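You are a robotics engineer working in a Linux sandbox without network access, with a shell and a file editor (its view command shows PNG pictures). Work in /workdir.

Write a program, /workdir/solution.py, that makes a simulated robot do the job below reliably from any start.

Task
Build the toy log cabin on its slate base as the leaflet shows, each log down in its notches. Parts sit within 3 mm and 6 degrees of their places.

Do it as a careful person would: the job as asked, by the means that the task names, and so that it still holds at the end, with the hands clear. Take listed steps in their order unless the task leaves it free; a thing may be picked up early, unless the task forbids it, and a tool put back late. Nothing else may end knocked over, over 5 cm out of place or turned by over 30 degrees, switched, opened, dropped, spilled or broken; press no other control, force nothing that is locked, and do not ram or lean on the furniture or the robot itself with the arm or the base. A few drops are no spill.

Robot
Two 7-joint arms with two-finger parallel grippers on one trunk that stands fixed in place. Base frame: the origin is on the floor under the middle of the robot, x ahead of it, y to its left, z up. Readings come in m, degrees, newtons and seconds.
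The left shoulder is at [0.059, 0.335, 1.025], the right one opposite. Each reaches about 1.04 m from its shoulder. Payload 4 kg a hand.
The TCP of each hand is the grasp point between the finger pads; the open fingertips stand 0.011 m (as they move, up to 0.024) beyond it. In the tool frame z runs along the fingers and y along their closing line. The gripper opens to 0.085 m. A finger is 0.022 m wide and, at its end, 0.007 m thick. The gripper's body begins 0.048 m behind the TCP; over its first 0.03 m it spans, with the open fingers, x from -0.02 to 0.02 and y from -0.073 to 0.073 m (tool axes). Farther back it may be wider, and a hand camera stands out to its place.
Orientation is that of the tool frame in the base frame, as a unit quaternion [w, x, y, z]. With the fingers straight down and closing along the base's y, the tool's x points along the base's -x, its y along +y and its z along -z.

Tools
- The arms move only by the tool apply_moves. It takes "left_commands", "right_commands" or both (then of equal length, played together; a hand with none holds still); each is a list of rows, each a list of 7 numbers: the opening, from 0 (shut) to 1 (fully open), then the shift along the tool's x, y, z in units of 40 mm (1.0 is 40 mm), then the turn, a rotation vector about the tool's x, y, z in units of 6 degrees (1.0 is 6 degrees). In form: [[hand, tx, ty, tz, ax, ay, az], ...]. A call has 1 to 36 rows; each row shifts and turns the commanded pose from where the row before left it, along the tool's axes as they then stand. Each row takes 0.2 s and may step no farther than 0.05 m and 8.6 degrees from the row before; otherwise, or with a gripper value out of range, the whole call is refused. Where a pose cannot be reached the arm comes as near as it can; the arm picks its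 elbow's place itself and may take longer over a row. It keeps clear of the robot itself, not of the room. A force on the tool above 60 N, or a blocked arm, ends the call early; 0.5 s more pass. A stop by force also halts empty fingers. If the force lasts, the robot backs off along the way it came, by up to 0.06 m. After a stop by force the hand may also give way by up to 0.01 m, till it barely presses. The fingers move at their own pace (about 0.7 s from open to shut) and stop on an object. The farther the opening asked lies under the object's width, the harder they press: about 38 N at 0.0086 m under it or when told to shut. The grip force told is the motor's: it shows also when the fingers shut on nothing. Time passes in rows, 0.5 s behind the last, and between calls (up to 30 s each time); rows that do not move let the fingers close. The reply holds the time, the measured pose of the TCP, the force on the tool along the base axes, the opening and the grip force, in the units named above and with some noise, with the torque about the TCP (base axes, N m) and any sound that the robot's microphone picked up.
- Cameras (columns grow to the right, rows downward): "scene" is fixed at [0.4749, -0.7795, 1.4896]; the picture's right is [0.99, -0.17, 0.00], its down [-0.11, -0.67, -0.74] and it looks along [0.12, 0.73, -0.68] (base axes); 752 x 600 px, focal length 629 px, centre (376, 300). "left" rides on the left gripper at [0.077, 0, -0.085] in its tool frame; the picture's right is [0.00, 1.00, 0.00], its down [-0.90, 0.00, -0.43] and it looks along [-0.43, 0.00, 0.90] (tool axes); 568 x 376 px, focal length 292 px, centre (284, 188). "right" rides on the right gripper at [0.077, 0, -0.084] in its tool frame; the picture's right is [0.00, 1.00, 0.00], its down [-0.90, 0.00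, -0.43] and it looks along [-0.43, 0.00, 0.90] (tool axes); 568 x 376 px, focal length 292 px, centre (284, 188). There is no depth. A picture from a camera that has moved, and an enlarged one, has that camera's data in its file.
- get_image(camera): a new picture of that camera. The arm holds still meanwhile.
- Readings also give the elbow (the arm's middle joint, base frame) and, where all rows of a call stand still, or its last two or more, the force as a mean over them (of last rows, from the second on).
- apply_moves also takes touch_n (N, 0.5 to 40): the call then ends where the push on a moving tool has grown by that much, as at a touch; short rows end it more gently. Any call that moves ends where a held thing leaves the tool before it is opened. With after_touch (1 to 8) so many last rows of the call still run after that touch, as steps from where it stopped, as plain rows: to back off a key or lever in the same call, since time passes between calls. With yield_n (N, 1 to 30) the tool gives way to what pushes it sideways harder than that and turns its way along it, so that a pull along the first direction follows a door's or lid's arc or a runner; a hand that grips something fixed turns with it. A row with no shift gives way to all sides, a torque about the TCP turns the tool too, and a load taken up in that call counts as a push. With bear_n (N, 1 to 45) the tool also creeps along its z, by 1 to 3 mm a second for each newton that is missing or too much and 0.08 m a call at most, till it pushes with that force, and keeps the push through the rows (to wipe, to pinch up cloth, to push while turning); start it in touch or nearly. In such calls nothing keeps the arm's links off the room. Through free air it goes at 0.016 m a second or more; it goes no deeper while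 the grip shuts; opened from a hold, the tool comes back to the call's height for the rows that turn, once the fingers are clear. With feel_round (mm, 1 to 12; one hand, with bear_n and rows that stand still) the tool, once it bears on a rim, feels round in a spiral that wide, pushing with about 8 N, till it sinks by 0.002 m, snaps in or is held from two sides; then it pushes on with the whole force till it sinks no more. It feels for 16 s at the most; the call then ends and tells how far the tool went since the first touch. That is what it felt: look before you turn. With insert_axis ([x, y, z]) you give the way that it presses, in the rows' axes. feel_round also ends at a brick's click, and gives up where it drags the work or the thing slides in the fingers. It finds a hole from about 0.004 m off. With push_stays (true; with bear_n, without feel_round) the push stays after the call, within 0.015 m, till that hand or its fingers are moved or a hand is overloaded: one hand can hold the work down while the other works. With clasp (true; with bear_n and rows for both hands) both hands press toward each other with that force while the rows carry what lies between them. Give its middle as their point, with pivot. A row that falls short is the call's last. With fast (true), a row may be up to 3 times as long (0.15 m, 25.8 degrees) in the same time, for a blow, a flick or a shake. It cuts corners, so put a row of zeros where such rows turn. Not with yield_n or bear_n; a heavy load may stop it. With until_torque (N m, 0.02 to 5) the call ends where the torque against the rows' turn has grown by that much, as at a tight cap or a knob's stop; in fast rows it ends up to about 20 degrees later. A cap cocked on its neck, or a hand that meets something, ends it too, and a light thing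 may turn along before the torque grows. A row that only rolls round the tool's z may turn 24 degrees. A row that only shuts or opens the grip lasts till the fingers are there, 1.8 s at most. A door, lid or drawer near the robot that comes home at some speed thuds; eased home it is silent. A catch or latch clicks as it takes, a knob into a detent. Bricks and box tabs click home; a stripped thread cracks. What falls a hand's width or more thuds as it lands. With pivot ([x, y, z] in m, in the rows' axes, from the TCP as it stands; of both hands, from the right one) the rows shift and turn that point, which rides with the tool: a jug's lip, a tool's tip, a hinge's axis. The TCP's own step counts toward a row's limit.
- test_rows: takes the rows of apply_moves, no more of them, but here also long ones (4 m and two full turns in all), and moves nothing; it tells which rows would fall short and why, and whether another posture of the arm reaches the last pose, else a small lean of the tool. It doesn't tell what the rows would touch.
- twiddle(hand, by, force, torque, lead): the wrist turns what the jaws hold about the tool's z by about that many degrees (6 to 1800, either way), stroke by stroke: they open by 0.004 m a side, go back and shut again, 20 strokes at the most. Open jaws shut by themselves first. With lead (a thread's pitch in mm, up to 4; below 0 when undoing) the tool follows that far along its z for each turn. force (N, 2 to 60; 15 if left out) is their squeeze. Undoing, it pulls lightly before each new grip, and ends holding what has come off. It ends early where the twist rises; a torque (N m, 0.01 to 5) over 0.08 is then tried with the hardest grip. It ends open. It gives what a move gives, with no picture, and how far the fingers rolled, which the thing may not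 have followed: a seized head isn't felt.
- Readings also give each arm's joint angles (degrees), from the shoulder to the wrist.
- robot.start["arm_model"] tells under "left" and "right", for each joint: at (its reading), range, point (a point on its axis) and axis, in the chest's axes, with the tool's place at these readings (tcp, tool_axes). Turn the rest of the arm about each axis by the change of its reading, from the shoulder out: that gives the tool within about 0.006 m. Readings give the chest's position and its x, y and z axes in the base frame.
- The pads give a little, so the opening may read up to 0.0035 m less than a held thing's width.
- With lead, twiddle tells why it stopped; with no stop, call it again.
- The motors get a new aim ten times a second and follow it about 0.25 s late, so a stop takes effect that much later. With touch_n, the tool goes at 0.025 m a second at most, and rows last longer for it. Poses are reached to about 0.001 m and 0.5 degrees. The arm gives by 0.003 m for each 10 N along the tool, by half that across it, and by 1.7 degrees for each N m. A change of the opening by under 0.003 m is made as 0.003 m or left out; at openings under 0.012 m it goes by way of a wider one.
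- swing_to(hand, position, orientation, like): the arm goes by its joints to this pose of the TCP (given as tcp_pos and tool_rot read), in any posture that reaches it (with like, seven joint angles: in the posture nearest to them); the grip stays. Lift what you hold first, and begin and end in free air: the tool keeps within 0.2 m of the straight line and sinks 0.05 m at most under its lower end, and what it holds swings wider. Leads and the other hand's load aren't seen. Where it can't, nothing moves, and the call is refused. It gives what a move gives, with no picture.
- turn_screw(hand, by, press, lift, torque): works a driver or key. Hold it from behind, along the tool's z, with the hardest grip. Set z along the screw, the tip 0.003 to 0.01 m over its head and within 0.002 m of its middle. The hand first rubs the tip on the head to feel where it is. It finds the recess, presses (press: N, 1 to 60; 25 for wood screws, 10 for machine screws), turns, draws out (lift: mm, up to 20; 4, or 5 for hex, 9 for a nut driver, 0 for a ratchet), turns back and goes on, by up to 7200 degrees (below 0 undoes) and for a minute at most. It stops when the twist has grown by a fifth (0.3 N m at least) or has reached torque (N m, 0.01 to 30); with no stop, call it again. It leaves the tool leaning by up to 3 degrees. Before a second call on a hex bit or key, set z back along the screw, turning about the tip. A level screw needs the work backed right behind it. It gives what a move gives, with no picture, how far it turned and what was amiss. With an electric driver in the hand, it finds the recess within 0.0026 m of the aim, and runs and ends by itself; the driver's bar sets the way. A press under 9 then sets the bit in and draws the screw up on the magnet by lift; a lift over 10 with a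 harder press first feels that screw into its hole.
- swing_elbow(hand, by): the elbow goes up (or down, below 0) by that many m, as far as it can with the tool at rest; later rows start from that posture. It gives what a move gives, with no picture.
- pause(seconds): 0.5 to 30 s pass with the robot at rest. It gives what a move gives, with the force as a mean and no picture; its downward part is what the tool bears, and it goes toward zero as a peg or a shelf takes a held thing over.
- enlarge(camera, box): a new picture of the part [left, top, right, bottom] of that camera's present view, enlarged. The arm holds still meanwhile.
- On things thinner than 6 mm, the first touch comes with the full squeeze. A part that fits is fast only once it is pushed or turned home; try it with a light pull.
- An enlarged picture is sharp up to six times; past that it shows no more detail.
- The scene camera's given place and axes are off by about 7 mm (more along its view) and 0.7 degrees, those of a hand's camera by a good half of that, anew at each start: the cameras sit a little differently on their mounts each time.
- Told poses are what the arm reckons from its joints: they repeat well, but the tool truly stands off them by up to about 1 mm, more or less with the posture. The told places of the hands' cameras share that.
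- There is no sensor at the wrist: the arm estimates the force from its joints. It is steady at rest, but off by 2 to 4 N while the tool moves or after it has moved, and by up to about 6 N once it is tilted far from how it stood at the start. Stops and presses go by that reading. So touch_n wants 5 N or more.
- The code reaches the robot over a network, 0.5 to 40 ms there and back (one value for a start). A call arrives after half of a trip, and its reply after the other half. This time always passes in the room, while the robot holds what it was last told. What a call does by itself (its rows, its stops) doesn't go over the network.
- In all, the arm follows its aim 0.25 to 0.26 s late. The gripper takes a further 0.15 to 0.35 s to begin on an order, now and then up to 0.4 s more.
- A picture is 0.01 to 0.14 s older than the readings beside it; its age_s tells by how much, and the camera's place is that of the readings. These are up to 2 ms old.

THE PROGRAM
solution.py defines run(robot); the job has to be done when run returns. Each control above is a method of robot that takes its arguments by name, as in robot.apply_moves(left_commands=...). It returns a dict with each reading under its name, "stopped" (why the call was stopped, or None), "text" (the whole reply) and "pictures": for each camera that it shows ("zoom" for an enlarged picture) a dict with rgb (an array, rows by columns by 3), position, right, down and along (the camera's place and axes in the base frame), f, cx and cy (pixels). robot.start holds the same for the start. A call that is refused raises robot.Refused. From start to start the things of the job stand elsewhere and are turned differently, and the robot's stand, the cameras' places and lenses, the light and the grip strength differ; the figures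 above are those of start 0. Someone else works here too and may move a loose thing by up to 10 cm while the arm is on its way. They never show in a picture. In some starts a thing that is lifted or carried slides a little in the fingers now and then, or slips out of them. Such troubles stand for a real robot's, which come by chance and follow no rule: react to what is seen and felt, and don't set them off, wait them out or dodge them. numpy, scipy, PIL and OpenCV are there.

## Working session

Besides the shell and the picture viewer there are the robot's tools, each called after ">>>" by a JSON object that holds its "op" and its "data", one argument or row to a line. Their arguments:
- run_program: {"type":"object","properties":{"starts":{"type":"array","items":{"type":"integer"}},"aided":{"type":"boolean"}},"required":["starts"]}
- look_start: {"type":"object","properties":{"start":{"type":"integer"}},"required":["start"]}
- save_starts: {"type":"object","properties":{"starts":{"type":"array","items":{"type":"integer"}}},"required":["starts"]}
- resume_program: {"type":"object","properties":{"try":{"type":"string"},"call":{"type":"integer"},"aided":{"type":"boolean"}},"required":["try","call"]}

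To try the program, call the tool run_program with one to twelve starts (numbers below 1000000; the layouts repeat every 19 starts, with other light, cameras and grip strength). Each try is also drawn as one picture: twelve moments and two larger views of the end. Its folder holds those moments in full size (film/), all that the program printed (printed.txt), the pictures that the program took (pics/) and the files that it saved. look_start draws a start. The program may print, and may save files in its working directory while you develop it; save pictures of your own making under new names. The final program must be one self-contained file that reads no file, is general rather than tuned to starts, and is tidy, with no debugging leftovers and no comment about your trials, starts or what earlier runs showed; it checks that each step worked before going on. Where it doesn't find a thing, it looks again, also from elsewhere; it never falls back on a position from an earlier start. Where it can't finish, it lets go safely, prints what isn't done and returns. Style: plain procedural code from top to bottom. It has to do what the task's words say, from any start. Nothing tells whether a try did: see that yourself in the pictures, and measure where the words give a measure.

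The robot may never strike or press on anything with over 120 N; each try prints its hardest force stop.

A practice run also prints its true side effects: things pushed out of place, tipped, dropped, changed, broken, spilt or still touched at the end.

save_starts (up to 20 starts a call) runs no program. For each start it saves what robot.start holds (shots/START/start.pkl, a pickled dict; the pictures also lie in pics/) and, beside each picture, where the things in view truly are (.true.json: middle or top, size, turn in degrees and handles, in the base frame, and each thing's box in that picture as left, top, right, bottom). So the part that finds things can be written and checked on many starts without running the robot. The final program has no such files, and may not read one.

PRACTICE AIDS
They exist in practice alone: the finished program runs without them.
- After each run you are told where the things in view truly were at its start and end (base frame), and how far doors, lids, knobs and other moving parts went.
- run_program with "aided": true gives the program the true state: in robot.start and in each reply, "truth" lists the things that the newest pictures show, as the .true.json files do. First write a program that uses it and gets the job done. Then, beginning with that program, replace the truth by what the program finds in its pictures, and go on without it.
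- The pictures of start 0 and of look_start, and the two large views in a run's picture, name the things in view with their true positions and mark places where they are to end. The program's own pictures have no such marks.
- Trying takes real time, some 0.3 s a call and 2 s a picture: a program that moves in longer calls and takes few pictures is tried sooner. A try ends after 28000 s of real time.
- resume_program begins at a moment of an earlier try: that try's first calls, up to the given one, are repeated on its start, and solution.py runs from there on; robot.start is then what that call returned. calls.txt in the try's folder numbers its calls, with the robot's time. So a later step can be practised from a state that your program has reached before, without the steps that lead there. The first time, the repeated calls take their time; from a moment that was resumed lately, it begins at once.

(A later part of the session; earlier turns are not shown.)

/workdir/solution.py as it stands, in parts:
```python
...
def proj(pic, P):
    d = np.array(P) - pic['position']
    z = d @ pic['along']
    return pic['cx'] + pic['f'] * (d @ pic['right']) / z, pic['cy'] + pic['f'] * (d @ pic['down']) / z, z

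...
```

View /workdir/dev/m.png

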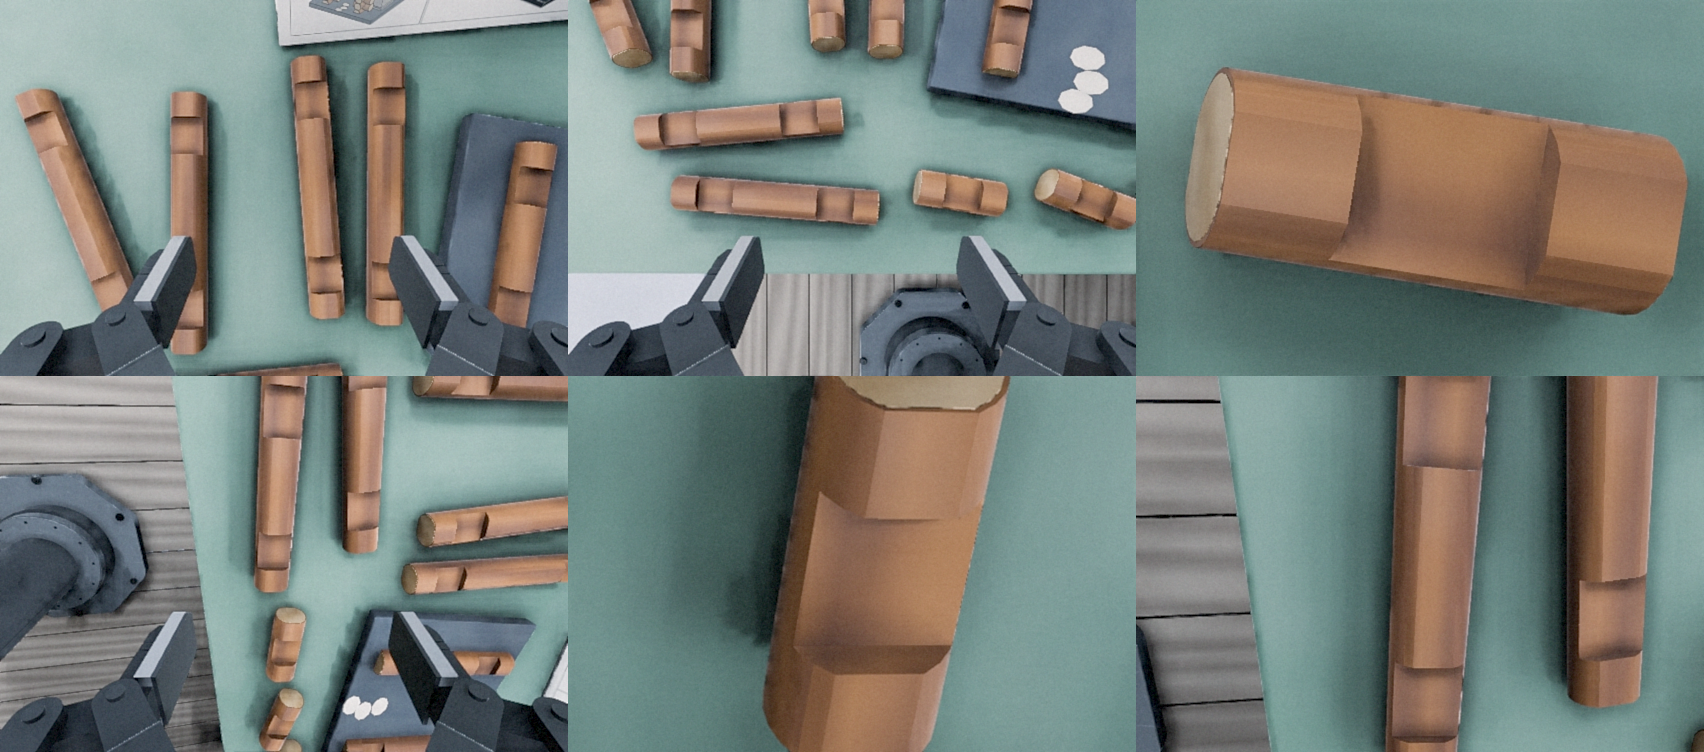

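View /workdir/dev/m2.png

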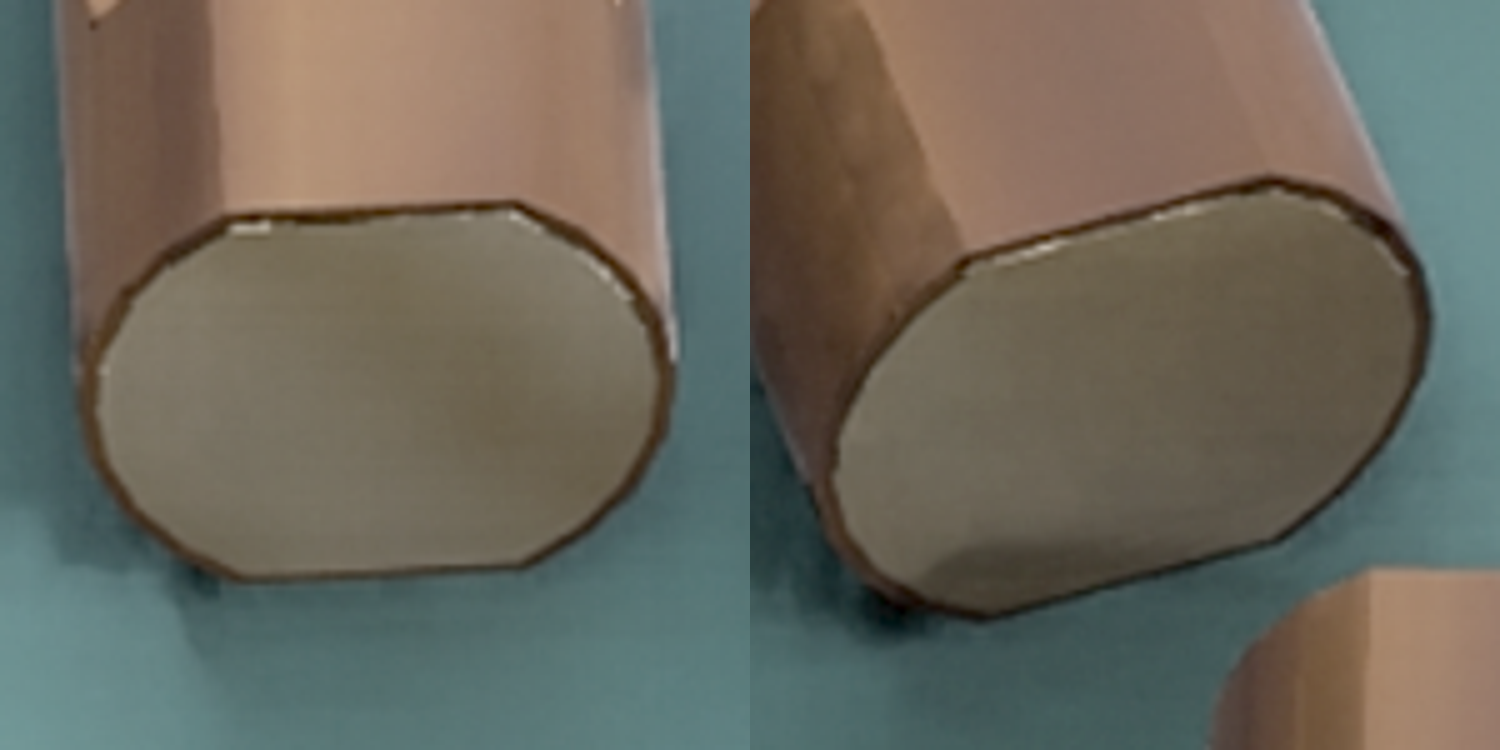

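```bash
mkdir -p /workdir/src; cd /workdir; cat > src/a_geom.py <<'E'
"""Builds the toy log cabin on its slate base, course by course as the leaflet shows.

Parts are found by colour and then measured by fitting their solid models to the edges in the hand
cameras' pictures. Every part is measured again in the hand just above its place, set down by touch and
checked by eye. Lengths are in metres and angles in degrees unless a name says otherwise.
"""
import itertools

import cv2
import numpy as np
from scipy.spatial import ConvexHull
from scipy.spatial.transform import Rotation

MM = 0.001


# ---------------------------------------------------------------- poses

def pose(x=0.0, y=0.0, z=0.0, yaw=0.0, pitch=0.0, roll=0.0):
    T = np.eye(4)
    T[:3, :3] = Rotation.from_euler('ZYX', [yaw, pitch, roll], degrees=True).as_matrix()
    T[:3, 3] = x, y, z
    return T


def nudge(step):
    """The pose for a shift and a rotation vector (radians)."""
    T = np.eye(4)
    T[:3, :3] = Rotation.from_rotvec(step[3:]).as_matrix()
    T[:3, 3] = step[:3]
    return T


def offset(A, B):
    """B as seen from A: a shift and a rotation vector (radians)."""
    D = inv(A) @ B
    return np.r_[D[:3, 3], Rotation.from_matrix(D[:3, :3]).as_rotvec()]


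def inv(T):
    out = np.eye(4)
    out[:3, :3] = T[:3, :3].T
    out[:3, 3] = -T[:3, :3].T @ T[:3, 3]
    return out


def moved(T, points):
    return points @ T[:3, :3].T + T[:3, 3]


def shifted(T, by):
    out = T.copy()
    out[:3, 3] += by
    return out


def heading(T):
    return np.degrees(np.arctan2(T[1, 0], T[0, 0]))


def slant(T):
    return np.degrees(np.arccos(np.clip(T[2, 2], -1, 1)))


def spread(x, y, z, about_x, about_y, about_z):
    """How far a pose may be off, from millimetres and degrees."""
    return np.r_[np.array([x, y, z]) * MM, np.radians([about_x, about_y, about_z])]


# ---------------------------------------------------------------- solid models (given in millimetres)

def solid(points, paint):
    points = np.array(points, float) * MM
    planes = []
    for plane in ConvexHull(points).equations:
        if not any(plane[:3] @ other[:3] > 1 - 1e-8 for other in planes):
            planes.append(plane)
    return {'points': points, 'planes': np.array(planes), 'paint': paint}


def block(xs, ys, zs, paint):
    return solid(list(itertools.product(xs, ys, zs)), paint)


def shape(solids, spacing=3.5 * MM):
    """A thing made of convex solids, with points along its edges."""
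    rows = []
    for piece in solids:
        points, planes = piece['points'], piece['planes']
        on = np.abs(points @ planes[:, :3].T + planes[:, 3]) < 1e-7
        for i, j in itertools.combinations(range(len(planes)), 2):
            ends = points[on[:, i] & on[:, j]]
            if len(ends) < 2 or piece['paint'] == 'blind':
                continue
            a = ends[np.argmax(np.linalg.norm(ends - ends[0], axis=1))]
            b = ends[np.argmax(np.linalg.norm(ends - a, axis=1))]
            length = np.linalg.norm(b - a)
            count = max(1, int(length / spacing))
            for t in (np.arange(count) + 0.5) / count:
                rows.append(np.r_[a + t * (b - a), (b - a) / length, planes[i, :3], planes[j, :3]])
    return {'solids': solids, 'edges': np.array(rows).reshape(-1, 12),
            'points': np.vstack([piece['points'] for piece in solids])}


LOG_RADIUS, LOG_HEIGHT, NOTCH = 13.6, 24.0, 30.0
WALL_X, WALL_Y = 65.0, 45.0


def log_solids(length, notches, x=0.0, across=False, lowest=-LOG_HEIGHT / 2):
    def section(top):
        limit = np.arcsin(top / LOG_RADIUS)
        angles = np.linspace(-limit, limit, 8 if top > LOG_HEIGHT / 3 else 4)
        return [(side * LOG_RADIUS * np.cos(a), max(lowest, LOG_RADIUS * np.sin(a))) for a in angles for side in (-1, 1)]

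    cuts = [-length / 2] + [n + side * NOTCH / 2 for n in notches for side in (-1, 1)] + [length / 2]
    solids = []
    for k in range(len(cuts) - 1):
        outline = section(LOG_HEIGHT / 4 if k % 2 else LOG_HEIGHT / 2)
        solids.append(solid([(x + w, c, z) if across else (c, w, z) for c in cuts[k:k + 2] for w, z in outline], 'log'))
    return solids


def base_solids():
    """The origin is on top of the slate under the cabin's middle; x points to the chimney, y to the back."""
    solids = [block((-110, 150), (-95, 95), (-16, 0), 'slate'),
              block((126, 131), (-27, 27), (0, 6), 'stone'),
              block((80, 131), (27, 32), (0, 6), 'stone'), block((80, 131), (-32, -27), (0, 6), 'stone')]
    for x in (-WALL_X, WALL_X):
        solids += log_solids(154, (-WALL_Y, WALL_Y), x, True, 0.0)
    return solids


SHAPES = {'base': shape(base_solids()),
          'long log': shape(log_solids(194, (-WALL_X, WALL_X))),
          'short log': shape(log_solids(154, (-WALL_Y, WALL_Y))),
          'stub log': shape(log_solids(64, (0,)))}
E
cat > src/b_vision.py <<'E'


# ---------------------------------------------------------------- fitting models to pictures
#
# A link is one adjustable pose. A body is a shape at the end of a chain of links, and a view is a picture
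# taken from the end of such a chain.

def link(T):
    return {'T': T.copy()}


def whole(chain):
    T = np.eye(4)
    for part in chain:
        T = T @ part['T']
    return T


def camera_pose(picture):
    T = np.eye(4)
    T[:3, :3] = Rotation.from_matrix(np.c_[picture['right'], picture['down'], picture['along']]).as_matrix()
    T[:3, 3] = picture['position']
    return T


def make_view(picture, chain, riders=()):
    """Brightness, red against green and yellow against blue, all as ratios, so that shade changes only the first."""
    rgb = cv2.GaussianBlur(np.asarray(picture['rgb'], np.float32), (0, 0), 0.7)
    r, g, b = np.log(rgb + 12).transpose(2, 0, 1)
    return {'tones': np.dstack([(r + g + b) / 3, r - g, (r + g) / 2 - b]).astype(np.float32), 'chain': chain,
            'f': picture['f'], 'centre': np.array([picture['cx'], picture['cy']]) - 0.5,
            'size': np.array(rgb.shape[1::-1]), 'riders': list(riders)}


def pixels(view, seen):
    return view['centre'] + view['f'] * seen[..., :2] / np.maximum(seen[..., 2:], 1e-3)


def tones_at(view, where):
    flat = where.reshape(-1, 2).astype(np.float32)
    grid = np.resize(flat, (-(-len(flat) // 1024) * 1024, 2)).reshape(-1, 1024, 2)
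    values = cv2.remap(view['tones'], grid, None, cv2.INTER_LINEAR, borderMode=cv2.BORDER_REPLICATE)
    return values.reshape(-1, 3)[:len(flat)].reshape(*where.shape[:-1], 3)


def cast(view, bodies, where):
    """What the models put at these pixels: depth, surface normal, paint and the body's number."""
    rays = np.c_[(where - view['centre']) / view['f'], np.ones(len(where))]
    depth, normal = np.full(len(rays), 9.0), np.zeros((len(rays), 3))
    paint, owner = np.full(len(rays), 'table', 'U6'), np.full(len(rays), -1)
    to_camera = inv(whole(view['chain']))
    for number, body in enumerate(bodies):
        T = to_camera @ whole(body['chain'])
        eye = inv(T)[:3, 3]
        for piece in body['shape']['solids']:
            corners = pixels(view, moved(T, piece['points']))
            near = np.flatnonzero(((where >= corners.min(0)) & (where <= corners.max(0))).all(1))
            if not len(near):
                continue
            normals = piece['planes'][:, :3] @ T[:3, :3].T
            rate = rays[near] @ normals.T
            reach = -(piece['planes'][:, :3] @ eye + piece['planes'][:, 3]) / np.where(np.abs(rate) < 1e-12, 1e-12, rate)
            enters = np.where(rate < 0, reach, -9.0)
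            first = enters.max(1)
            hit = (first <= np.where(rate < 0, 9.0, reach).min(1)) & (first > 0) & (first < depth[near])
            near = near[hit]
            depth[near], normal[near] = first[hit], normals[enters[hit].argmax(1)]
            paint[near], owner[near] = piece['paint'], number
    return depth, normal, paint, owner


def outline(view, bodies, wanted):
    """The points on the wanted bodies' edges that should show as edges in this view."""
    bodies = bodies + view['riders']
    to_camera = inv(whole(view['chain']))
    rows = [np.zeros((0, 10))]
    for number, body in enumerate(bodies):
        if not any(body is other for other in wanted):
            continue
        T, edges = to_camera @ whole(body['chain']), body['shape']['edges']
        seen = moved(T, edges[:, :3])
        faces = [(edges[:, k:k + 3] @ T[:3, :3].T * seen).sum(1) < 0 for k in (6, 9)]
        sharp = (edges[:, 6:9] * edges[:, 9:12]).sum(1) < 0.75
        at = pixels(view, seen)
        keep = ((faces[0] != faces[1]) | (faces[0] & sharp)) & (seen[:, 2] > 0.03)
        keep &= ((at > 3) & (at < view['size'] - 4)).all(1)
        along = pixels(view, seen + 1e-4 * edges[:, 3:6] @ T[:3, :3].T) - at
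        length = np.linalg.norm(along, axis=1)
        keep &= length > 0.25e-4 * view['f'] / np.maximum(seen[:, 2], 1e-3)
        across = np.c_[-along[:, 1], along[:, 0]] / np.maximum(length, 1e-9)[:, None]
        rows.append(np.c_[np.full(len(at), number), edges[:, :3], at, across, seen[:, 2], np.zeros(len(at))][keep])
    rows = np.vstack(rows)
    at, across = rows[:, 4:6], rows[:, 6:8]
    hits = cast(view, bodies, np.vstack([at, at + 1.3 * across, at - 1.3 * across, at + 4 * across, at - 4 * across]))
    depth, normal, paint, _ = [part.reshape(5, len(at), *part.shape[1:]) for part in hits]
    rows[:, 9] = paint[1] != paint[2]
    differs = (paint[1] != paint[2]) | ((normal[1] * normal[2]).sum(1) < 0.75) | (np.abs(depth[1] - depth[2]) > 5 * MM)
    rows = rows[(depth[0] > rows[:, 8] - 0.4 * MM) & differs & (paint != 'blind').all(0)]
    return {'view': view, 'bodies': bodies, 'owner': rows[:, 0].astype(int), 'local': rows[:, 1:4], 'at': rows[:, 4:6],
            'across': rows[:, 6:8], 'coloured': rows[:, 9] > 0}


def scan(marks, reach):
    """Adds how strong an edge the picture has across each mark, every half pixel, and the strongest peaks."""
    steps = np.arange(-reach - 1, reach + 1.01, 0.5)
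    across = marks['across'][:, None, None]
    along = across[..., ::-1] * [1, -1]
    where = marks['at'][:, None, None] + steps[None, :, None, None] * across + np.arange(-2, 3)[None, None, :, None] * along
    tones = tones_at(marks['view'], where).mean(2) if len(where) else np.zeros((0, len(steps), 3))
    weights = np.where(marks['coloured'][:, None, None], [0.7, 2.0, 1.4], [1.0, 1.0, 0.7])
    strength = np.linalg.norm((tones[:, 2:] - tones[:, :-2]) * weights, axis=2)
    left, middle, right = strength[:, :-2], strength[:, 1:-1], strength[:, 2:]
    peaks = np.where((middle > left) & (middle >= right), middle, 0.0)
    place = steps[2:-2] + 0.25 * np.clip((right - left) / np.maximum(2 * middle - left - right, 1e-9), -1, 1)
    best = np.argsort(-peaks, axis=1)[:, :5]
    marks.update(steps=steps[2:-2], strength=clearness(middle), peak_at=np.take_along_axis(place, best, 1),
                 peak=clearness(np.take_along_axis(peaks, best, 1)))
    return marks


def clearness(strength):
    return strength ** 2 / (strength ** 2 + 0.09 ** 2)


def slopes(marks, links):
    """Where the marks now lie along their scan lines, and how that changes with each link."""
    view = marks['view']
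    camera = whole(view['chain'])
    world = np.zeros((len(marks['at']), 3))
    numbers = np.unique(marks['owner'])
    for number in numbers:
        mine = marks['owner'] == number
        world[mine] = moved(whole(marks['bodies'][number]['chain']), marks['local'][mine])
    seen = moved(inv(camera), world)
    now = ((pixels(view, seen) - marks['at']) * marks['across']).sum(1)
    pull = np.c_[marks['across'], -(marks['across'] * seen[:, :2]).sum(1) / seen[:, 2]] * (view['f'] / seen[:, 2:])
    pull = pull @ camera[:3, :3].T
    J = np.zeros((len(world), 6 * len(links)))
    chains = [(view['chain'], np.ones(len(world), bool), -1)]
    chains += [(marks['bodies'][number]['chain'], marks['owner'] == number, 1) for number in numbers]
    for chain, mine, sign in chains:
        for depth, part in enumerate(chain):
            for k in [k for k, other in enumerate(links) if other is part]:
                T = whole(chain[:depth + 1])
                J[mine, 6 * k:6 * k + 3] += sign * pull[mine] @ T[:3, :3]
                J[mine, 6 * k + 3:6 * k + 6] += sign * np.cross(world[mine] - T[:3, 3], pull[mine]) @ T[:3, :3]
    return now, J


def fit(views, bodies, wanted, free, reaches=(6, 3)):
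    """Adjusts the free links, given as (link, expected pose, spread), till the models' edges meet the pictures'.

    Returns the spread that is left for each link."""
    links = [item[0] for item in free]
    stiffness = 1 / np.maximum(np.concatenate([item[2] for item in free]), 1e-7) ** 2
    H = np.diag(stiffness)
    for reach in reaches:
        scans = [scan(outline(view, bodies, wanted), reach) for view in views]
        for width in np.geomspace(reach / 2, 0.7, 6):
            H = np.diag(stiffness)
            g = -stiffness * np.concatenate([offset(expected, part['T']) for part, expected, _ in free])
            for marks in scans:
                now, J = slopes(marks, links)
                miss = marks['peak_at'] - now[:, None]
                share = marks['peak'] ** 2 * np.exp(-0.5 * (miss / width) ** 2)
                share /= share.sum(1, keepdims=True) + 0.15
                H += (J.T * share.sum(1)) @ J / 1.5 ** 2
                g += J.T @ (share * miss).sum(1) / 1.5 ** 2
            step = np.linalg.solve(H, g)
            for k, part in enumerate(links):
                part['T'] = part['T'] @ nudge(step[6 * k:6 * k + 6])
    return np.sqrt(np.diag(np.linalg.inv(H))).reshape(-1, 6)


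def support(views, bodies, body):
    """The share of the body's edges that the pictures confirm, and the number of points looked at."""
    found = []
    for view in views:
        marks = scan(outline(view, bodies, [body]), 3)
        found.extend((marks['peak'] * (np.abs(marks['peak_at']) < 1.2)).max(1, initial=0) > 0.3)
    return (float(np.mean(found)) if found else 0.0), len(found)
E
cat > dev/util.py <<'E'
import json, glob, sys, pickle, time
from PIL import Image
def load_pic(path):
    path = path[:-4] if path.endswith('.png') else path
    p = json.load(open(path + '.json'))
    for k in ('position', 'right', 'down', 'along'): p[k] = np.array(p[k])
    p['rgb'] = np.array(Image.open(path + '.png').convert('RGB'))
    return p
def overlay(pic, view, bodies, wanted=None, k=2, gamma=0.7):
    im = (255 * (np.asarray(pic['rgb']) / 255) ** gamma).astype(np.uint8)
    im = cv2.resize(im, None, fx=k, fy=k, interpolation=cv2.INTER_CUBIC)
    m = scan(outline(view, bodies, wanted if wanted is not None else bodies + view['riders']), 3)
    ok = (m['peak'] * (np.abs(m['peak_at']) < 1.2)).max(1, initial=0) > 0.3
    for a, o in zip(m['at'], ok):
        cv2.circle(im, tuple(int(v) for v in ((a + 0.5) * k - 0.5) * 16), 18, (0, 255, 0) if o else (255, 0, 255), -1, cv2.LINE_AA, 4)
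    return im
def montage(ims, cols, path='dev/m.png'):
    h = max(i.shape[0] for i in ims); w = max(i.shape[1] for i in ims)
    M = np.zeros((h * ((len(ims) + cols - 1) // cols), w * cols, 3), np.uint8)
    for n, i in enumerate(ims): M[n // cols * h:n // cols * h + i.shape[0], n % cols * w:n % cols * w + i.shape[1]] = i
    Image.fromarray(M).save(path)
def fmt(v): return '[' + ' '.join('%.2f' % x for x in np.r_[v[:3] * 1000, np.degrees(v[3:])]) + ']'
def ortho(pic, view, T, xs, ys, k=6, grid=10):
    # plane z=0 of pose T, extents in mm, k px per mm
    X, Y = np.meshgrid(np.arange(xs[0], xs[1], 1 / k), np.arange(ys[1], ys[0], -1 / k))
    P = np.stack([X, Y, 0 * X], -1) * MM
    uv = pixels(view, moved(inv(whole(view['chain'])) @ T, P)).astype(np.float32)
    im = cv2.remap((255 * (np.asarray(pic['rgb']) / 255) ** 0.7).astype(np.uint8), uv, None, cv2.INTER_CUBIC)
    o = im.copy()
    for x in range(-(-xs[0] // grid) * grid, xs[1], grid):
        cv2.line(o, (int((x - xs[0]) * k), 0), (int((x - xs[0]) * k), im.shape[0]), (255, 255, 0), 1); cv2.putText(im, str(x), (int((x - xs[0]) * k) + 2, 12), 0, 0.4, (255, 255, 255)); cv2.putText(o, str(x), (int((x - xs[0]) * k) + 2, 12), 0, 0.4, (255, 255, 255))
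    for y in range(-(-ys[0] // grid) * grid, ys[1], grid):
        cv2.line(o, (0, int((ys[1] - y) * k)), (im.shape[1], int((ys[1] - y) * k)), (255, 255, 0), 1); cv2.putText(im, str(y), (0, int((ys[1] - y) * k) - 2), 0, 0.4, (255, 255, 255)); cv2.putText(o, str(y), (0, int((ys[1] - y) * k) - 2), 0, 0.4, (255, 255, 255))
    return cv2.addWeighted(im, 0.7, o, 0.3, 0)
E
cat > dev/t1.py <<'E'
for f in ['src/a_geom.py','src/b_vision.py','dev/util.py']: exec(open(f).read())
d=pickle.load(open('shots/0/start.pkl','rb'))
q=d['left_tool_rot'];T=np.eye(4);T[:3,:3]=Rotation.from_quat([*q[1:],q[0]]).as_matrix();T[:3,3]=d['left_tcp_pos']
told=inv(T)@camera_pose(d['pictures']['left']); mount=link(told)
names=['010_left','012_left','015_left','018_left','020_left','023_left','025_left','028_left']
pics=[load_pic('runs/005_start0/pics/'+n) for n in names]+[load_pic('runs/004_start0/pics/018_left'),load_pic('runs/003_start0/pics/007_left')]
tools=[link(camera_pose(p)@inv(told)) for p in pics]
views=[make_view(p,[t,mount]) for p,t in zip(pics,tools)]
bodies=[];free=[]
table=link(pose(z=0.74))
for t in json.load(open('shots/0/pics/000_scene.true.json'))['things']:
    n=t['name']
    if n=='slate base': T=pose(*t['centre'][:2],0.016,t['yaw'])@pose(-0.02);n='base'
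    elif n in SHAPES: T=pose(*t['centre'][:2],0.012,t['yaw'])
    else: continue
    b={'shape':SHAPES[n],'chain':[table,link(T)],'name':n,'T0':T};bodies.append(b);free.append((b['chain'][1],T,spread(1,1,0,0,0,1)))
t0=time.time()
fit(views,bodies,bodies,[(mount,told,spread(4,4,4,.5,.5,.5))],reaches=(12,8))
free+=[(mount,told,spread(4,4,4,.5,.5,.5)),(table,table['T'].copy(),spread(0,0,1,0,0,0))]+[(t,t['T'].copy(),spread(.5,.5,.5,.1,.1,.1)) for t in tools]
s=fit(views,bodies,bodies,free,reaches=(6,3,3))
print(time.time()-t0)
for (l,e,_),ss in zip(free,s): print(fmt(offset(e,l['T'])),fmt(ss))
print([np.round(support(views,bodies,b),2).tolist() for b in bodies])
montage([overlay(p,v,bodies,k=1.5) for p,v in list(zip(pics,views))[1:5]],2)
B=whole(bodies[0]['chain'])
montage([ortho(pics[1],views[1],B@pose(z=0.006),(50,160),(-55,55),k=7),ortho(pics[2],views[2],B@pose(z=0.006),(50,160),(-55,55),k=7)],2,'dev/m2.png')
E
python3 dev/t1.py
```

```text
1.7356126308441162
[3.95 -0.41 -0.00 -0.00 0.00 -0.18] [0.16 0.23 0.00 0.00 0.00 0.06]
[-1.59 -0.60 0.00 -0.00 0.00 0.58] [0.40 0.31 0.00 0.00 0.00 0.14]
[-0.39 -0.18 -0.00 -0.00 -0.00 -0.10] [0.24 0.25 0.00 0.00 0.00 0.34]
[-1.02 0.16 0.00 0.00 0.00 0.97] [0.23 0.25 0.00 0.00 0.00 0.26]
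[0.33 0.06 0.00 0.00 0.00 -0.38] [0.26 0.27 0.00 0.00 0.00 0.12]
[0.76 -0.23 0.00 0.00 -0.00 0.15] [0.23 0.28 0.00 0.00 0.00 0.12]
[-0.60 -0.42 0.00 -0.00 -0.00 0.35] [0.33 0.22 0.00 0.00 0.00 0.11]
[-0.69 0.90 -0.00 0.00 0.00 0.74] [0.25 0.28 0.00 0.00 0.00 0.34]
[-0.97 0.22 -0.00 0.00 -0.00 -0.27] [0.47 0.54 0.00 0.00 0.00 0.78]
[-0.15 1.01 -0.00 -0.00 -0.00 -0.90] [0.66 0.70 0.00 0.00 0.00 0.65]
[-1.61 0.68 -0.00 0.00 -0.00 -0.47] [0.35 0.54 0.00 0.00 0.00 0.42]
[-0.05 -0.07 -0.00 0.00 -0.00 -0.13] [0.26 0.21 0.00 0.00 0.00 0.08]
[-0.33 0.74 0.00 0.00 0.00 0.09] [0.25 0.19 0.00 0.00 0.00 0.08]
[-3.86 0.78 -8.30 0.22 -0.09 0.06] [0.22 0.29 0.56 0.04 0.04 0.06]
[-0.00 -0.00 -2.16 0.00 0.00 0.00] [0.00 0.00 0.55 0.00 0.00 0.00]
[-0.31 -0.77 0.46 -0.02 -0.01 -0.02] [0.29 0.28 0.22 0.05 0.07 0.05]
[1.07 0.17 -0.78 -0.07 0.04 -0.20] [0.26 0.24 0.20 0.06 0.07 0.05]
[-0.64 0.07 0.21 0.16 0.06 0.06] [0.26 0.28 0.21 0.07 0.07 0.05]
[0.77 -0.18 -0.29 -0.11 0.07 -0.07] [0.31 0.25 0.22 0.06 0.07 0.05]
[0.27 0.05 -0.42 -0.09 0.02 0.02] [0.28 0.28 0.22 0.07 0.07 0.05]
[-0.36 0.46 0.52 0.04 -0.10 0.11] [0.29 0.26 0.23 0.07 0.08 0.06]
[-0.36 0.08 0.68 -0.07 -0.04 0.04] [0.28 0.28 0.24 0.07 0.08 0.05]
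[-0.50 0.13 0.68 -0.04 -0.09 0.01] [0.29 0.28 0.27 0.06 0.06 0.05]
[-0.45 -0.70 -1.77 0.11 0.12 -0.01] [0.32 0.30 0.22 0.06 0.07 0.05]
[0.55 0.64 0.59 0.09 -0.06 0.07] [0.32 0.32 0.23 0.06 0.07 0.04]
[[0.56, 6030.0], [0.77, 230.0], [0.64, 317.0], [0.76, 452.0], [0.65, 474.0], [0.85, 483.0], [0.74, 353.0], [0.63, 304.0], [0.31, 93.0], [0.3, 87.0], [0.78, 161.0], [0.74, 1074.0], [0.69, 1404.0]]
```

View /workdir/dev/m.png

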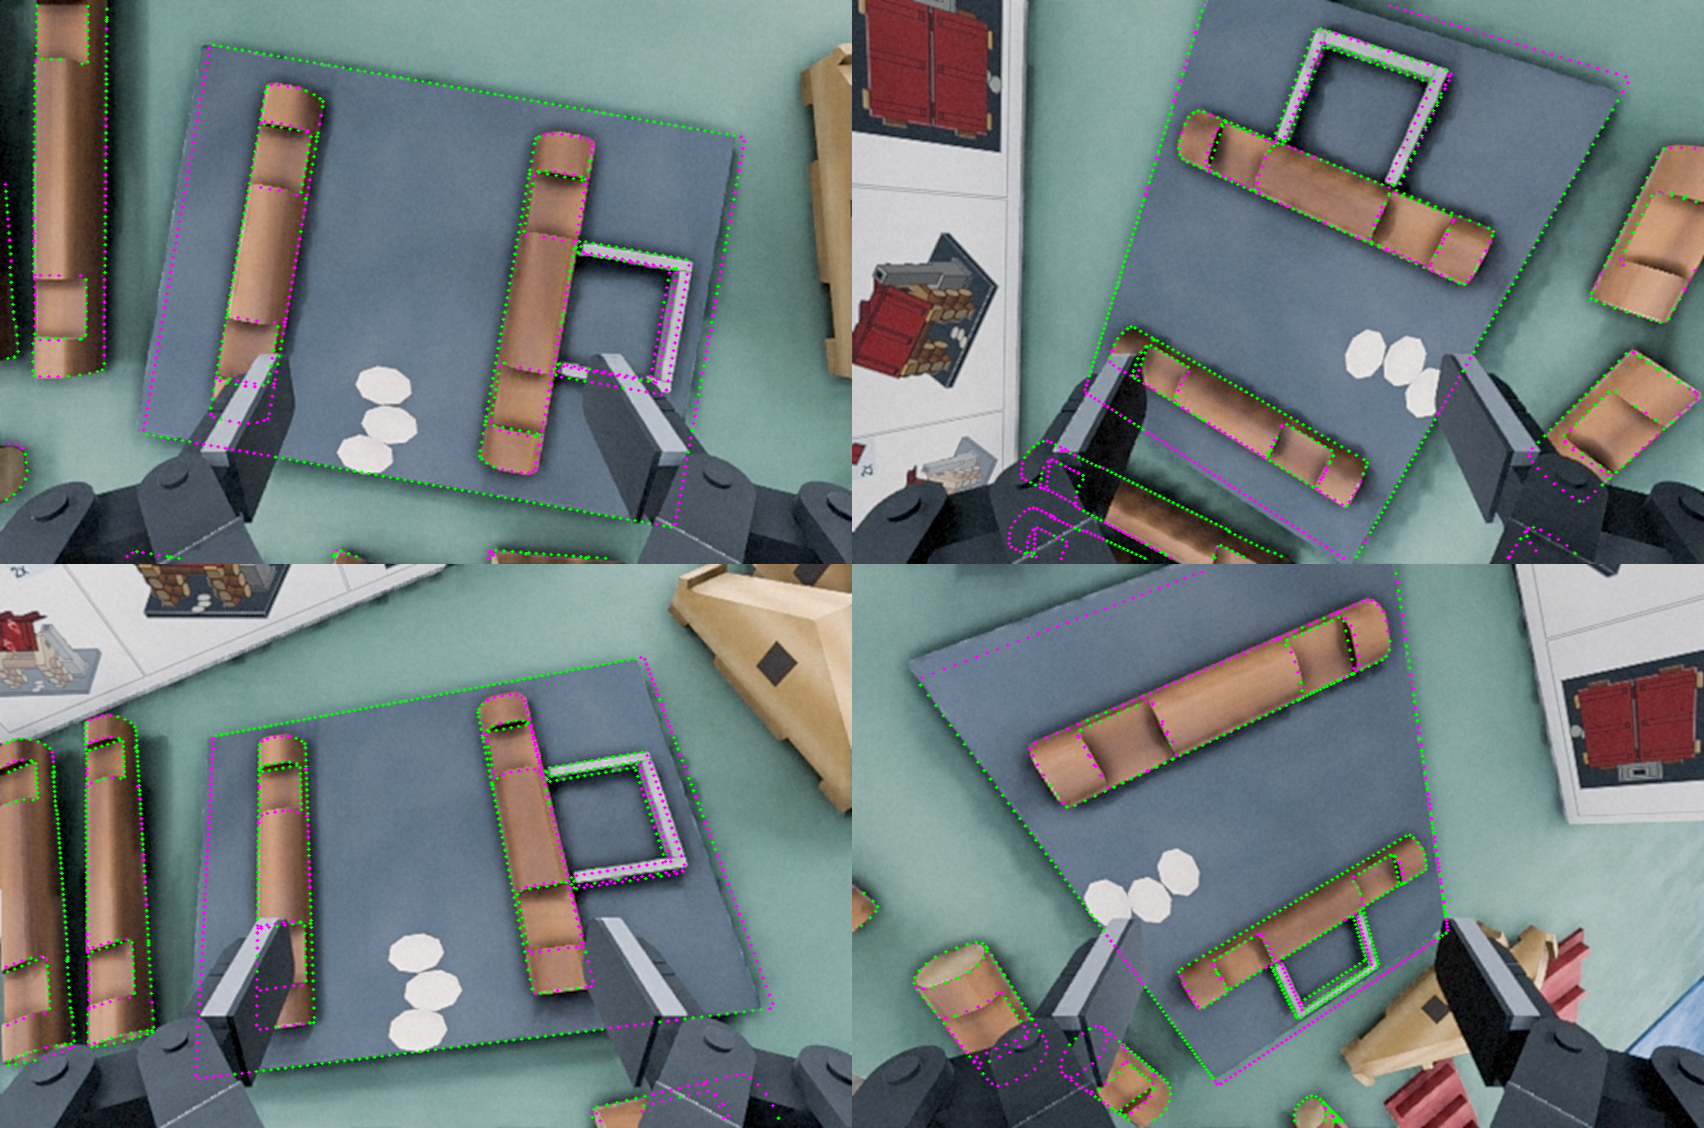

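View /workdir/dev/m2.png

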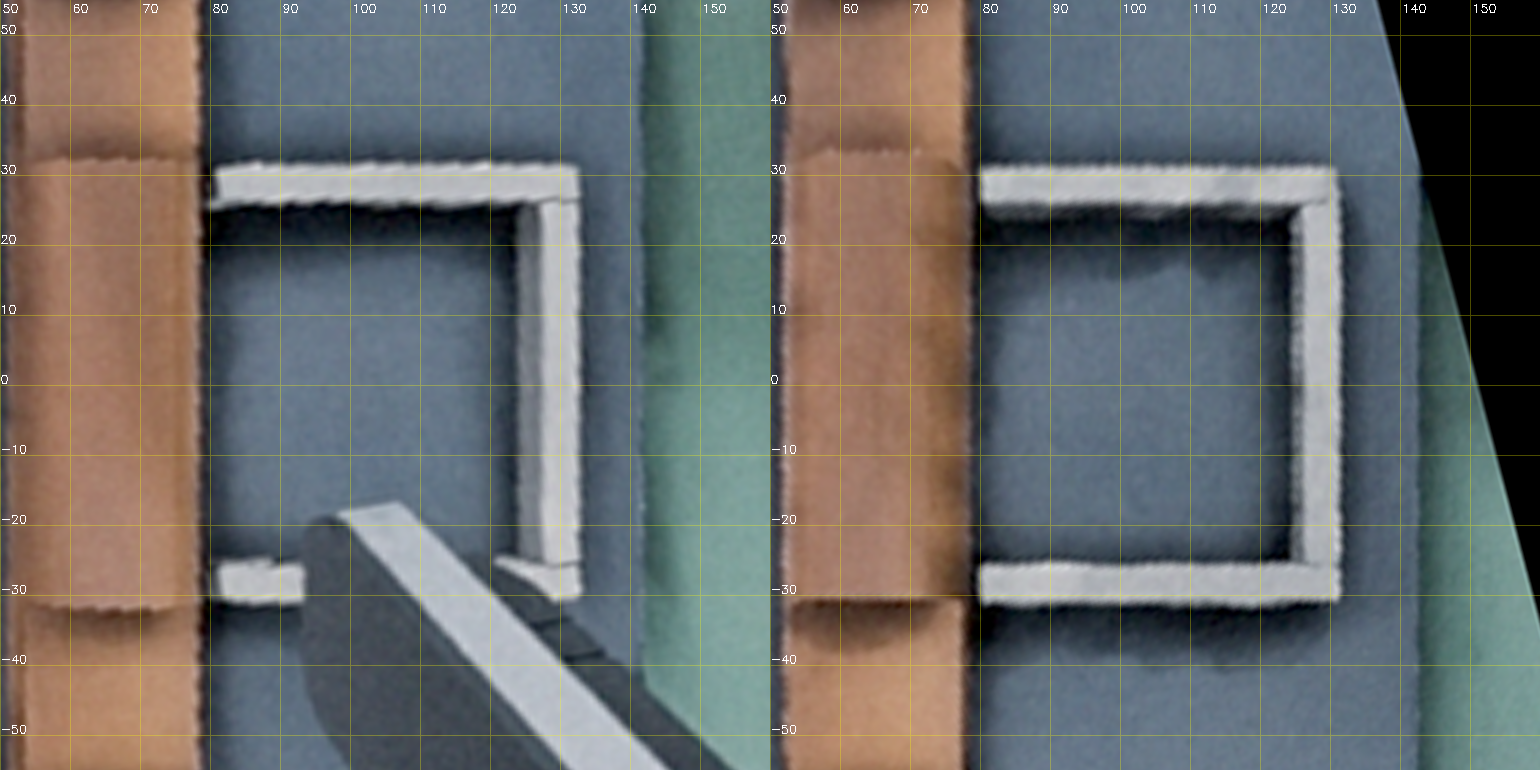

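```bash
cd /workdir; cat > dev/lib1.py <<'E'

SIDE = {'left': 1, 'right': -1}
DOWN = pose(roll=180)
S = {}
def tool_pose(place, lean=(0, 0), spin=0.0):
    T = nudge(np.r_[place, np.radians([lean[1], -lean[0], 0])])
    return T @ pose(yaw=spin) @ DOWN
def bearing(hand, T):
    z = T[:3, 2]
    flat = np.hypot(z[0], z[1])
    lean = z[:2] / max(flat, 1e-9) * np.degrees(np.arctan2(flat, -z[2]))
    spin = heading(inv(tool_pose([0, 0, 0], lean)) @ T) * -1
    spin = SIDE[hand] * ((SIDE[hand] * spin + 215) % 360 - 215)
    return np.r_[T[:3, 3], lean, spin]
def reading(hand):
    r = S['r']; q = r[hand + '_tool_rot']; T = np.eye(4)
    T[:3, :3] = Rotation.from_quat([*q[1:], q[0]]).as_matrix(); T[:3, 3] = r[hand + '_tcp_pos']
    return T
def rows_along(hand, start, goals, opening, step=0.045, turn=8.0):
    rows = []; T = start
    for goal in goals:
        a, b = bearing(hand, T), bearing(hand, goal)
        n = int(max(1, np.ceil(np.linalg.norm((b - a)[:3]) / step), np.ceil((np.linalg.norm((b - a)[3:5]) + abs((b - a)[5])) / turn)))
        for k in range(1, n + 1):
            c = a + (b - a) * k / n
            N = tool_pose(c[:3], c[3:5], c[5]); d = offset(T, N); T = N
            rows.append([float(v) for v in (opening / 0.085, *(d[:3] / 0.04), *(np.degrees(d[3:]) / 6))])
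    return rows
def fmt(v): return '[' + ' '.join('%.2f' % x for x in np.r_[v[:3] * 1000, np.degrees(v[3:])]) + ']'
def go(robot, hand, goal, opening=0.085, step=0.045, still=0, say=True, **kw):
    rows = rows_along(hand, reading(hand), [goal], opening, step) + [[opening / 0.085, 0, 0, 0, 0, 0, 0]] * still
    for i in range(0, len(rows), 36):
        S['r'] = robot.apply_moves(**{hand + '_commands': rows[i:i + 36]}, **kw)
    r = S['r']
    if say: print(hand, 'err', fmt(offset(goal, reading(hand))), r['stopped'], np.round(r[hand + '_joint angles']).astype(int).tolist(), r[hand + '_gripper_width'], r[hand + '_grip_force'], r[hand + '_contact_force'])
def proj(pic, P):
    d = np.array(P) - pic['position']; z = d @ pic['along']
    return pic['cx'] + pic['f'] * (d @ pic['right']) / z, pic['cy'] + pic['f'] * (d @ pic['down']) / z, z
LOG = []
def snap(robot, hand, tag='', box=None):
    import pickle
    r = robot.enlarge(camera=hand, box=box) if box else robot.get_image(camera=hand)
    pic = r['pictures']['zoom' if box else hand]
    LOG.append(dict(pic=pic, hand=hand, tag=tag, tool=reading(hand) if hand != 'scene' else None, width=S['r'].get(hand + '_gripper_width'), truth=r.get('truth')))
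    pickle.dump(LOG, open('log.pkl', 'wb'))
    return pic
def zoom(robot, cam, pic, P, half, tag=''):
    u, v, z = proj(pic, P); H, W = pic['rgb'].shape[:2]
    w = half * pic['f'] / z; h = w * H / W
    snap(robot, cam, tag + ' zoom', [int(max(0, u - w)), int(max(0, v - h)), int(min(W, u + w)), int(min(H, v + h))])
def view(robot, h, target, dist, lean, spin, zooms=(), tag='', opening=0.085):
    T = tool_pose([0, 0, 0], lean, spin); R = T[:3, :3]
    T[:3, 3] = np.array(target) - R @ np.array([-0.43, 0, 0.903]) * dist - R @ np.array([0.077, 0, -0.085])
    go(robot, h, T, opening)
    pic = snap(robot, h, tag)
    for P, half in zooms: zoom(robot, h, pic, P, half, tag)
E
cat > dev/x1.py <<'E'
def run(robot):
    S['r'] = robot.start
    snap(robot, 'left', 'start'); snap(robot, 'right', 'start')
    go(robot, 'left', tool_pose([0.5, 0.4, 1.05], (10, 0), 0))
    go(robot, 'right', tool_pose([0.5, -0.2, 1.05], (10, 0), 0))
    B = (0.71, 0.047, 0.756)
    view(robot, 'right', B, 0.28, (25, 10), 0, tag='base')
    view(robot, 'right', B, 0.22, (25, 15), 90, tag='base')
    view(robot, 'right', B, 0.22, (25, 15), -70, tag='base')
    view(robot, 'right', B, 0.22, (45, 10), 20, tag='base')
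    G = (0.789, -0.211, 0.768); F = (0.82, -0.37, 0.745); C = (0.601, -0.396, 0.81)
    view(robot, 'right', G, 0.22, (25, 0), 0, [(G, 0.14)], 'gable')
    view(robot, 'right', G, 0.22, (20, 30), -90, [(G, 0.10)], 'gable')
    view(robot, 'right', G, 0.22, (20, -20), 90, [(G, 0.10)], 'gable')
    view(robot, 'right', F, 0.25, (28, 0), 0, [(F, 0.11)], 'roof')
    view(robot, 'right', F, 0.22, (25, -20), 90, [(F, 0.08)], 'roof')
    view(robot, 'right', F, 0.30, (35, 0), -90, [(F, 0.11)], 'roof')
    view(robot, 'right', C, 0.28, (25, 0), 0, [(C, 0.06)], 'chimney')
    view(robot, 'right', C, 0.28, (0, 20), -90, [(C, 0.11)], 'chimney')
    view(robot, 'right', C, 0.28, (-10, 0), 0, [(C, 0.11)], 'chimney')
    T = tool_pose([0.70, -0.5, 0.95], (25, 0), 0)
    for w in (0.085, 0.07, 0.045, 0.027, 0.01):
        go(robot, 'right', T, w, still=4); snap(robot, 'right', 'fingers'); snap(robot, 'right', 'fingers zoom', [142, 188, 426, 376])
    print('zero rows and small steps')
    T = tool_pose([0.70, -0.3, 0.92], (25, 0), 0)
    go(robot, 'right', T)
    for k in range(3):
        S['r'] = robot.apply_moves(right_commands=[[1, 0, 0, 0, 0, 0, 0]]); print(fmt(offset(T, reading('right'))))
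    for k in range(6):
        S['r'] = robot.apply_moves(right_commands=[[1, 0.0125, 0, 0, 0, 0, 0]]); print(fmt(offset(T, reading('right'))))
    for k in range(4):
        go(robot, 'right', T)
    for k in range(4):
        go(robot, 'right', shifted(T, [0, 0, 0.03]), step=0.01, still=1)
        go(robot, 'right', T, step=0.01, still=1)
E
cat src/a_geom.py dev/lib1.py dev/x1.py > solution.py
```

```text
(no output)
```

>>> {"op": "run_program", "data": {
  "starts": [0],
  "aided": true
}}

```text
start 0: the program ran to its end; ended at 97 s after 76 calls; force stops 0; side effects: none; picture: runs/006_start0/film.png
truly, at the start (base frame, m): slate base middle [0.71, 0.047, 0.754], turned -100.0 degrees; long log middle [0.753, 0.459, 0.752], turned 21.0 degrees; stub log middle [0.558, 0.169, 0.752], turned -99.0 degrees; stub log middle [0.553, 0.07, 0.752], turned -111.0 degrees; short log middle [0.552, 0.309, 0.752], turned -94.0 degrees; short log middle [0.611, 0.337, 0.752], turned -85.0 degrees; long log middle [0.745, 0.377, 0.752], turned -1.0 degrees; stub log middle [0.56, -0.013, 0.752], turned -95.0 degrees; stub log middle [0.537, -0.129, 0.752], turned -80.0 degrees; short log middle [0.543, -0.257, 0.752], turned -100.0 degrees; short log middle [0.612, -0.251, 0.752], turned -91.0 degrees; long log middle [0.77, 0.277, 0.752], turned 4.0 degrees; long log middle [0.765, 0.224, 0.752], turned -1.0 degrees; gable middle [0.741, -0.161, 0.768], turned 5.0 degrees; gable middle [0.789, -0.211, 0.768], turned -1.0 degrees; chimney middle [0.601, -0.396, 0.811], turned -11.0 degrees
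truly, at the end (base frame, m): slate base middle [0.71, 0.047, 0.754], turned -100.0 degrees; long log middle [0.753, 0.459, 0.752], turned 21.0 degrees; stub log middle [0.558, 0.169, 0.752], turned -99.0 degrees; stub log middle [0.553, 0.07, 0.752], turned -111.0 degrees; short log middle [0.552, 0.309, 0.752], turned -94.0 degrees; short log middle [0.611, 0.337, 0.752], turned -85.0 degrees; long log middle [0.745, 0.377, 0.752], turned -1.0 degrees; stub log middle [0.56, -0.013, 0.752], turned -95.0 degrees; stub log middle [0.537, -0.129, 0.752], turned -80.0 degrees; short log middle [0.543, -0.257, 0.752], turned -100.0 degrees; short log middle [0.612, -0.251, 0.752], turned -91.0 degrees; long log middle [0.77, 0.277, 0.752], turned 4.0 degrees; long log middle [0.765, 0.224, 0.752], turned -1.0 degrees; gable middle [0.741, -0.161, 0.768], turned 5.0 degrees; gable middle [0.789, -0.211, 0.768], turned -1.0 degrees; chimney middle [0.601, -0.396, 0.811], turned -11.0 degrees
 -2.5, 0.0]
right err [0.24 -0.80 0.63 -0.01 0.13 -0.08] None [-26, 46, 2, 59, -19, 86, -60] 0.0851 0.0 [0.8, 0.5, -1.4]
right err [-0.53 -0.50 0.35 0.23 0.13 -0.02] None [-7, 58, -7, 28, 7, 104, 4] 0.0851 0.1 [-1.1, -0.7, 0.4]
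right err [0.56 0.90 -0.95 -0.20 -0.18 -0.16] None [-27, 38, -16, 77, 4, 42, 15] 0.0851 0.1 [0.1, -2.1, -0.2]
right err [0.22 -0.10 -0.01 0.22 -0.04 0.05] None [-28, 38, -16, 77, 4, 42, 15] 0.0703 0.0 [-1.1, -2.5, 0.2]
right err [0.22 -0.10 -0.01 0.22 -0.04 0.05] None [-28, 38, -16, 77, 4, 42, 15] 0.0451 0.1 [-1.2, -2.5, 0.2]
right err [0.27 0.10 0.13 -0.39 -0.18 0.15] None [-27, 38, -15, 77, 4, 42, 14] 0.0272 0.0 [-1.6, -2.4, -0.1]
right err [-0.31 0.40 0.19 0.02 0.07 -0.11] None [-28, 38, -16, 78, 4, 41, 15] 0.0101 0.0 [-2.8, -0.9, 0.3]
zero rows and small steps
right err [-0.23 -0.20 -0.22 0.14 0.07 -0.09] None [0, 36, -6, 87, 9, 33, -10] 0.0851 0.1 [-1.5, -1.8, 0.2]
[-0.18 -0.20 -0.08 0.14 0.07 -0.09]
[-0.23 -0.20 -0.22 0.14 0.07 -0.09]
[-0.14 -0.20 -0.18 0.14 0.07 -0.09]
[0.86 -0.20 0.51 0.14 0.07 -0.09]
[0.72 -0.40 0.11 0.14 0.07 -0.09]
[1.39 -0.20 0.10 0.14 0.07 -0.09]
[1.82 -0.20 -0.59 0.14 0.07 -0.09]
[3.04 0.00 -0.13 0.14 0.07 -0.09]
[3.04 0.00 -0.13 0.14 0.07 -0.09]
right err [0.62 -0.40 -0.37 0.14 0.07 -0.09] None [0, 36, -6, 86, 9, 33, -10] 0.0851 0.1 [0.6, -1.7, 0.2]
right err [-0.67 -0.90 0.02 -0.07 0.07 0.34] None [0, 36, -5, 87, 9, 33, -10] 0.0851 0.1 [-0.5, -0.8, 1.1]
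right err [0.15 0.90 0.40 0.14 0.07 -0.09] None [-1, 36, -6, 87, 9, 33, -10] 0.0851 0.0 [-0.8, -0.9, 0.9]
right err [0.24 -0.20 0.44 -0.40 -0.04 -0.32] None [0, 36, -5, 86, 9, 33, -10] 0.0851 0.0 [-2.3, -2.0, 0.6]
right err [-0.10 0.10 -0.49 0.02 -0.04 -0.11] None [-1, 34, -6, 84, 8, 38, -9] 0.0851 0.2 [-0.5, 1.0, 0.3]
right err [-0.08 0.40 0.18 -0.19 -0.04 0.31] None [0, 36, -5, 86, 9, 33, -10] 0.0851 0.1 [0.0, -2.7, 1.5]
right err [0.54 -0.20 0.03 0.02 0.07 -0.11] None [-1, 34, -6, 84, 8, 38, -9] 0.0851 0.1 [-2.1, -2.9, -2.2]
right err [-0.40 -0.10 0.15 0.02 -0.04 -0.11] None [0, 36, -6, 87, 9, 33, -10] 0.0851 0.1 [-2.3, -1.5, -0.5]
right err [0.18 -0.60 -0.14 0.02 0.07 -0.11] None [0, 34, -6, 84, 8, 38, -9] 0.0851 0.1 [-2.0, -1.3, 1.1]
right err [0.18 -0.10 0.08 0.32 0.07 0.66] None [0, 36, -6, 87, 8, 33, -10] 0.0851 0.1 [-1.0, -0.8, 1.7]
right err [-0.09 -0.20 -0.04 0.02 -0.04 -0.11] None [0, 34, -6, 84, 8, 38, -9] 0.0851 0.0 [-0.8, -1.9, 0.4]
right err [0.01 0.30 0.22 0.02 -0.04 -0.11] None [0, 36, -5, 86, 8, 33, -9] 0.0851 0.0 [-1.8, -0.7, 1.4]
```

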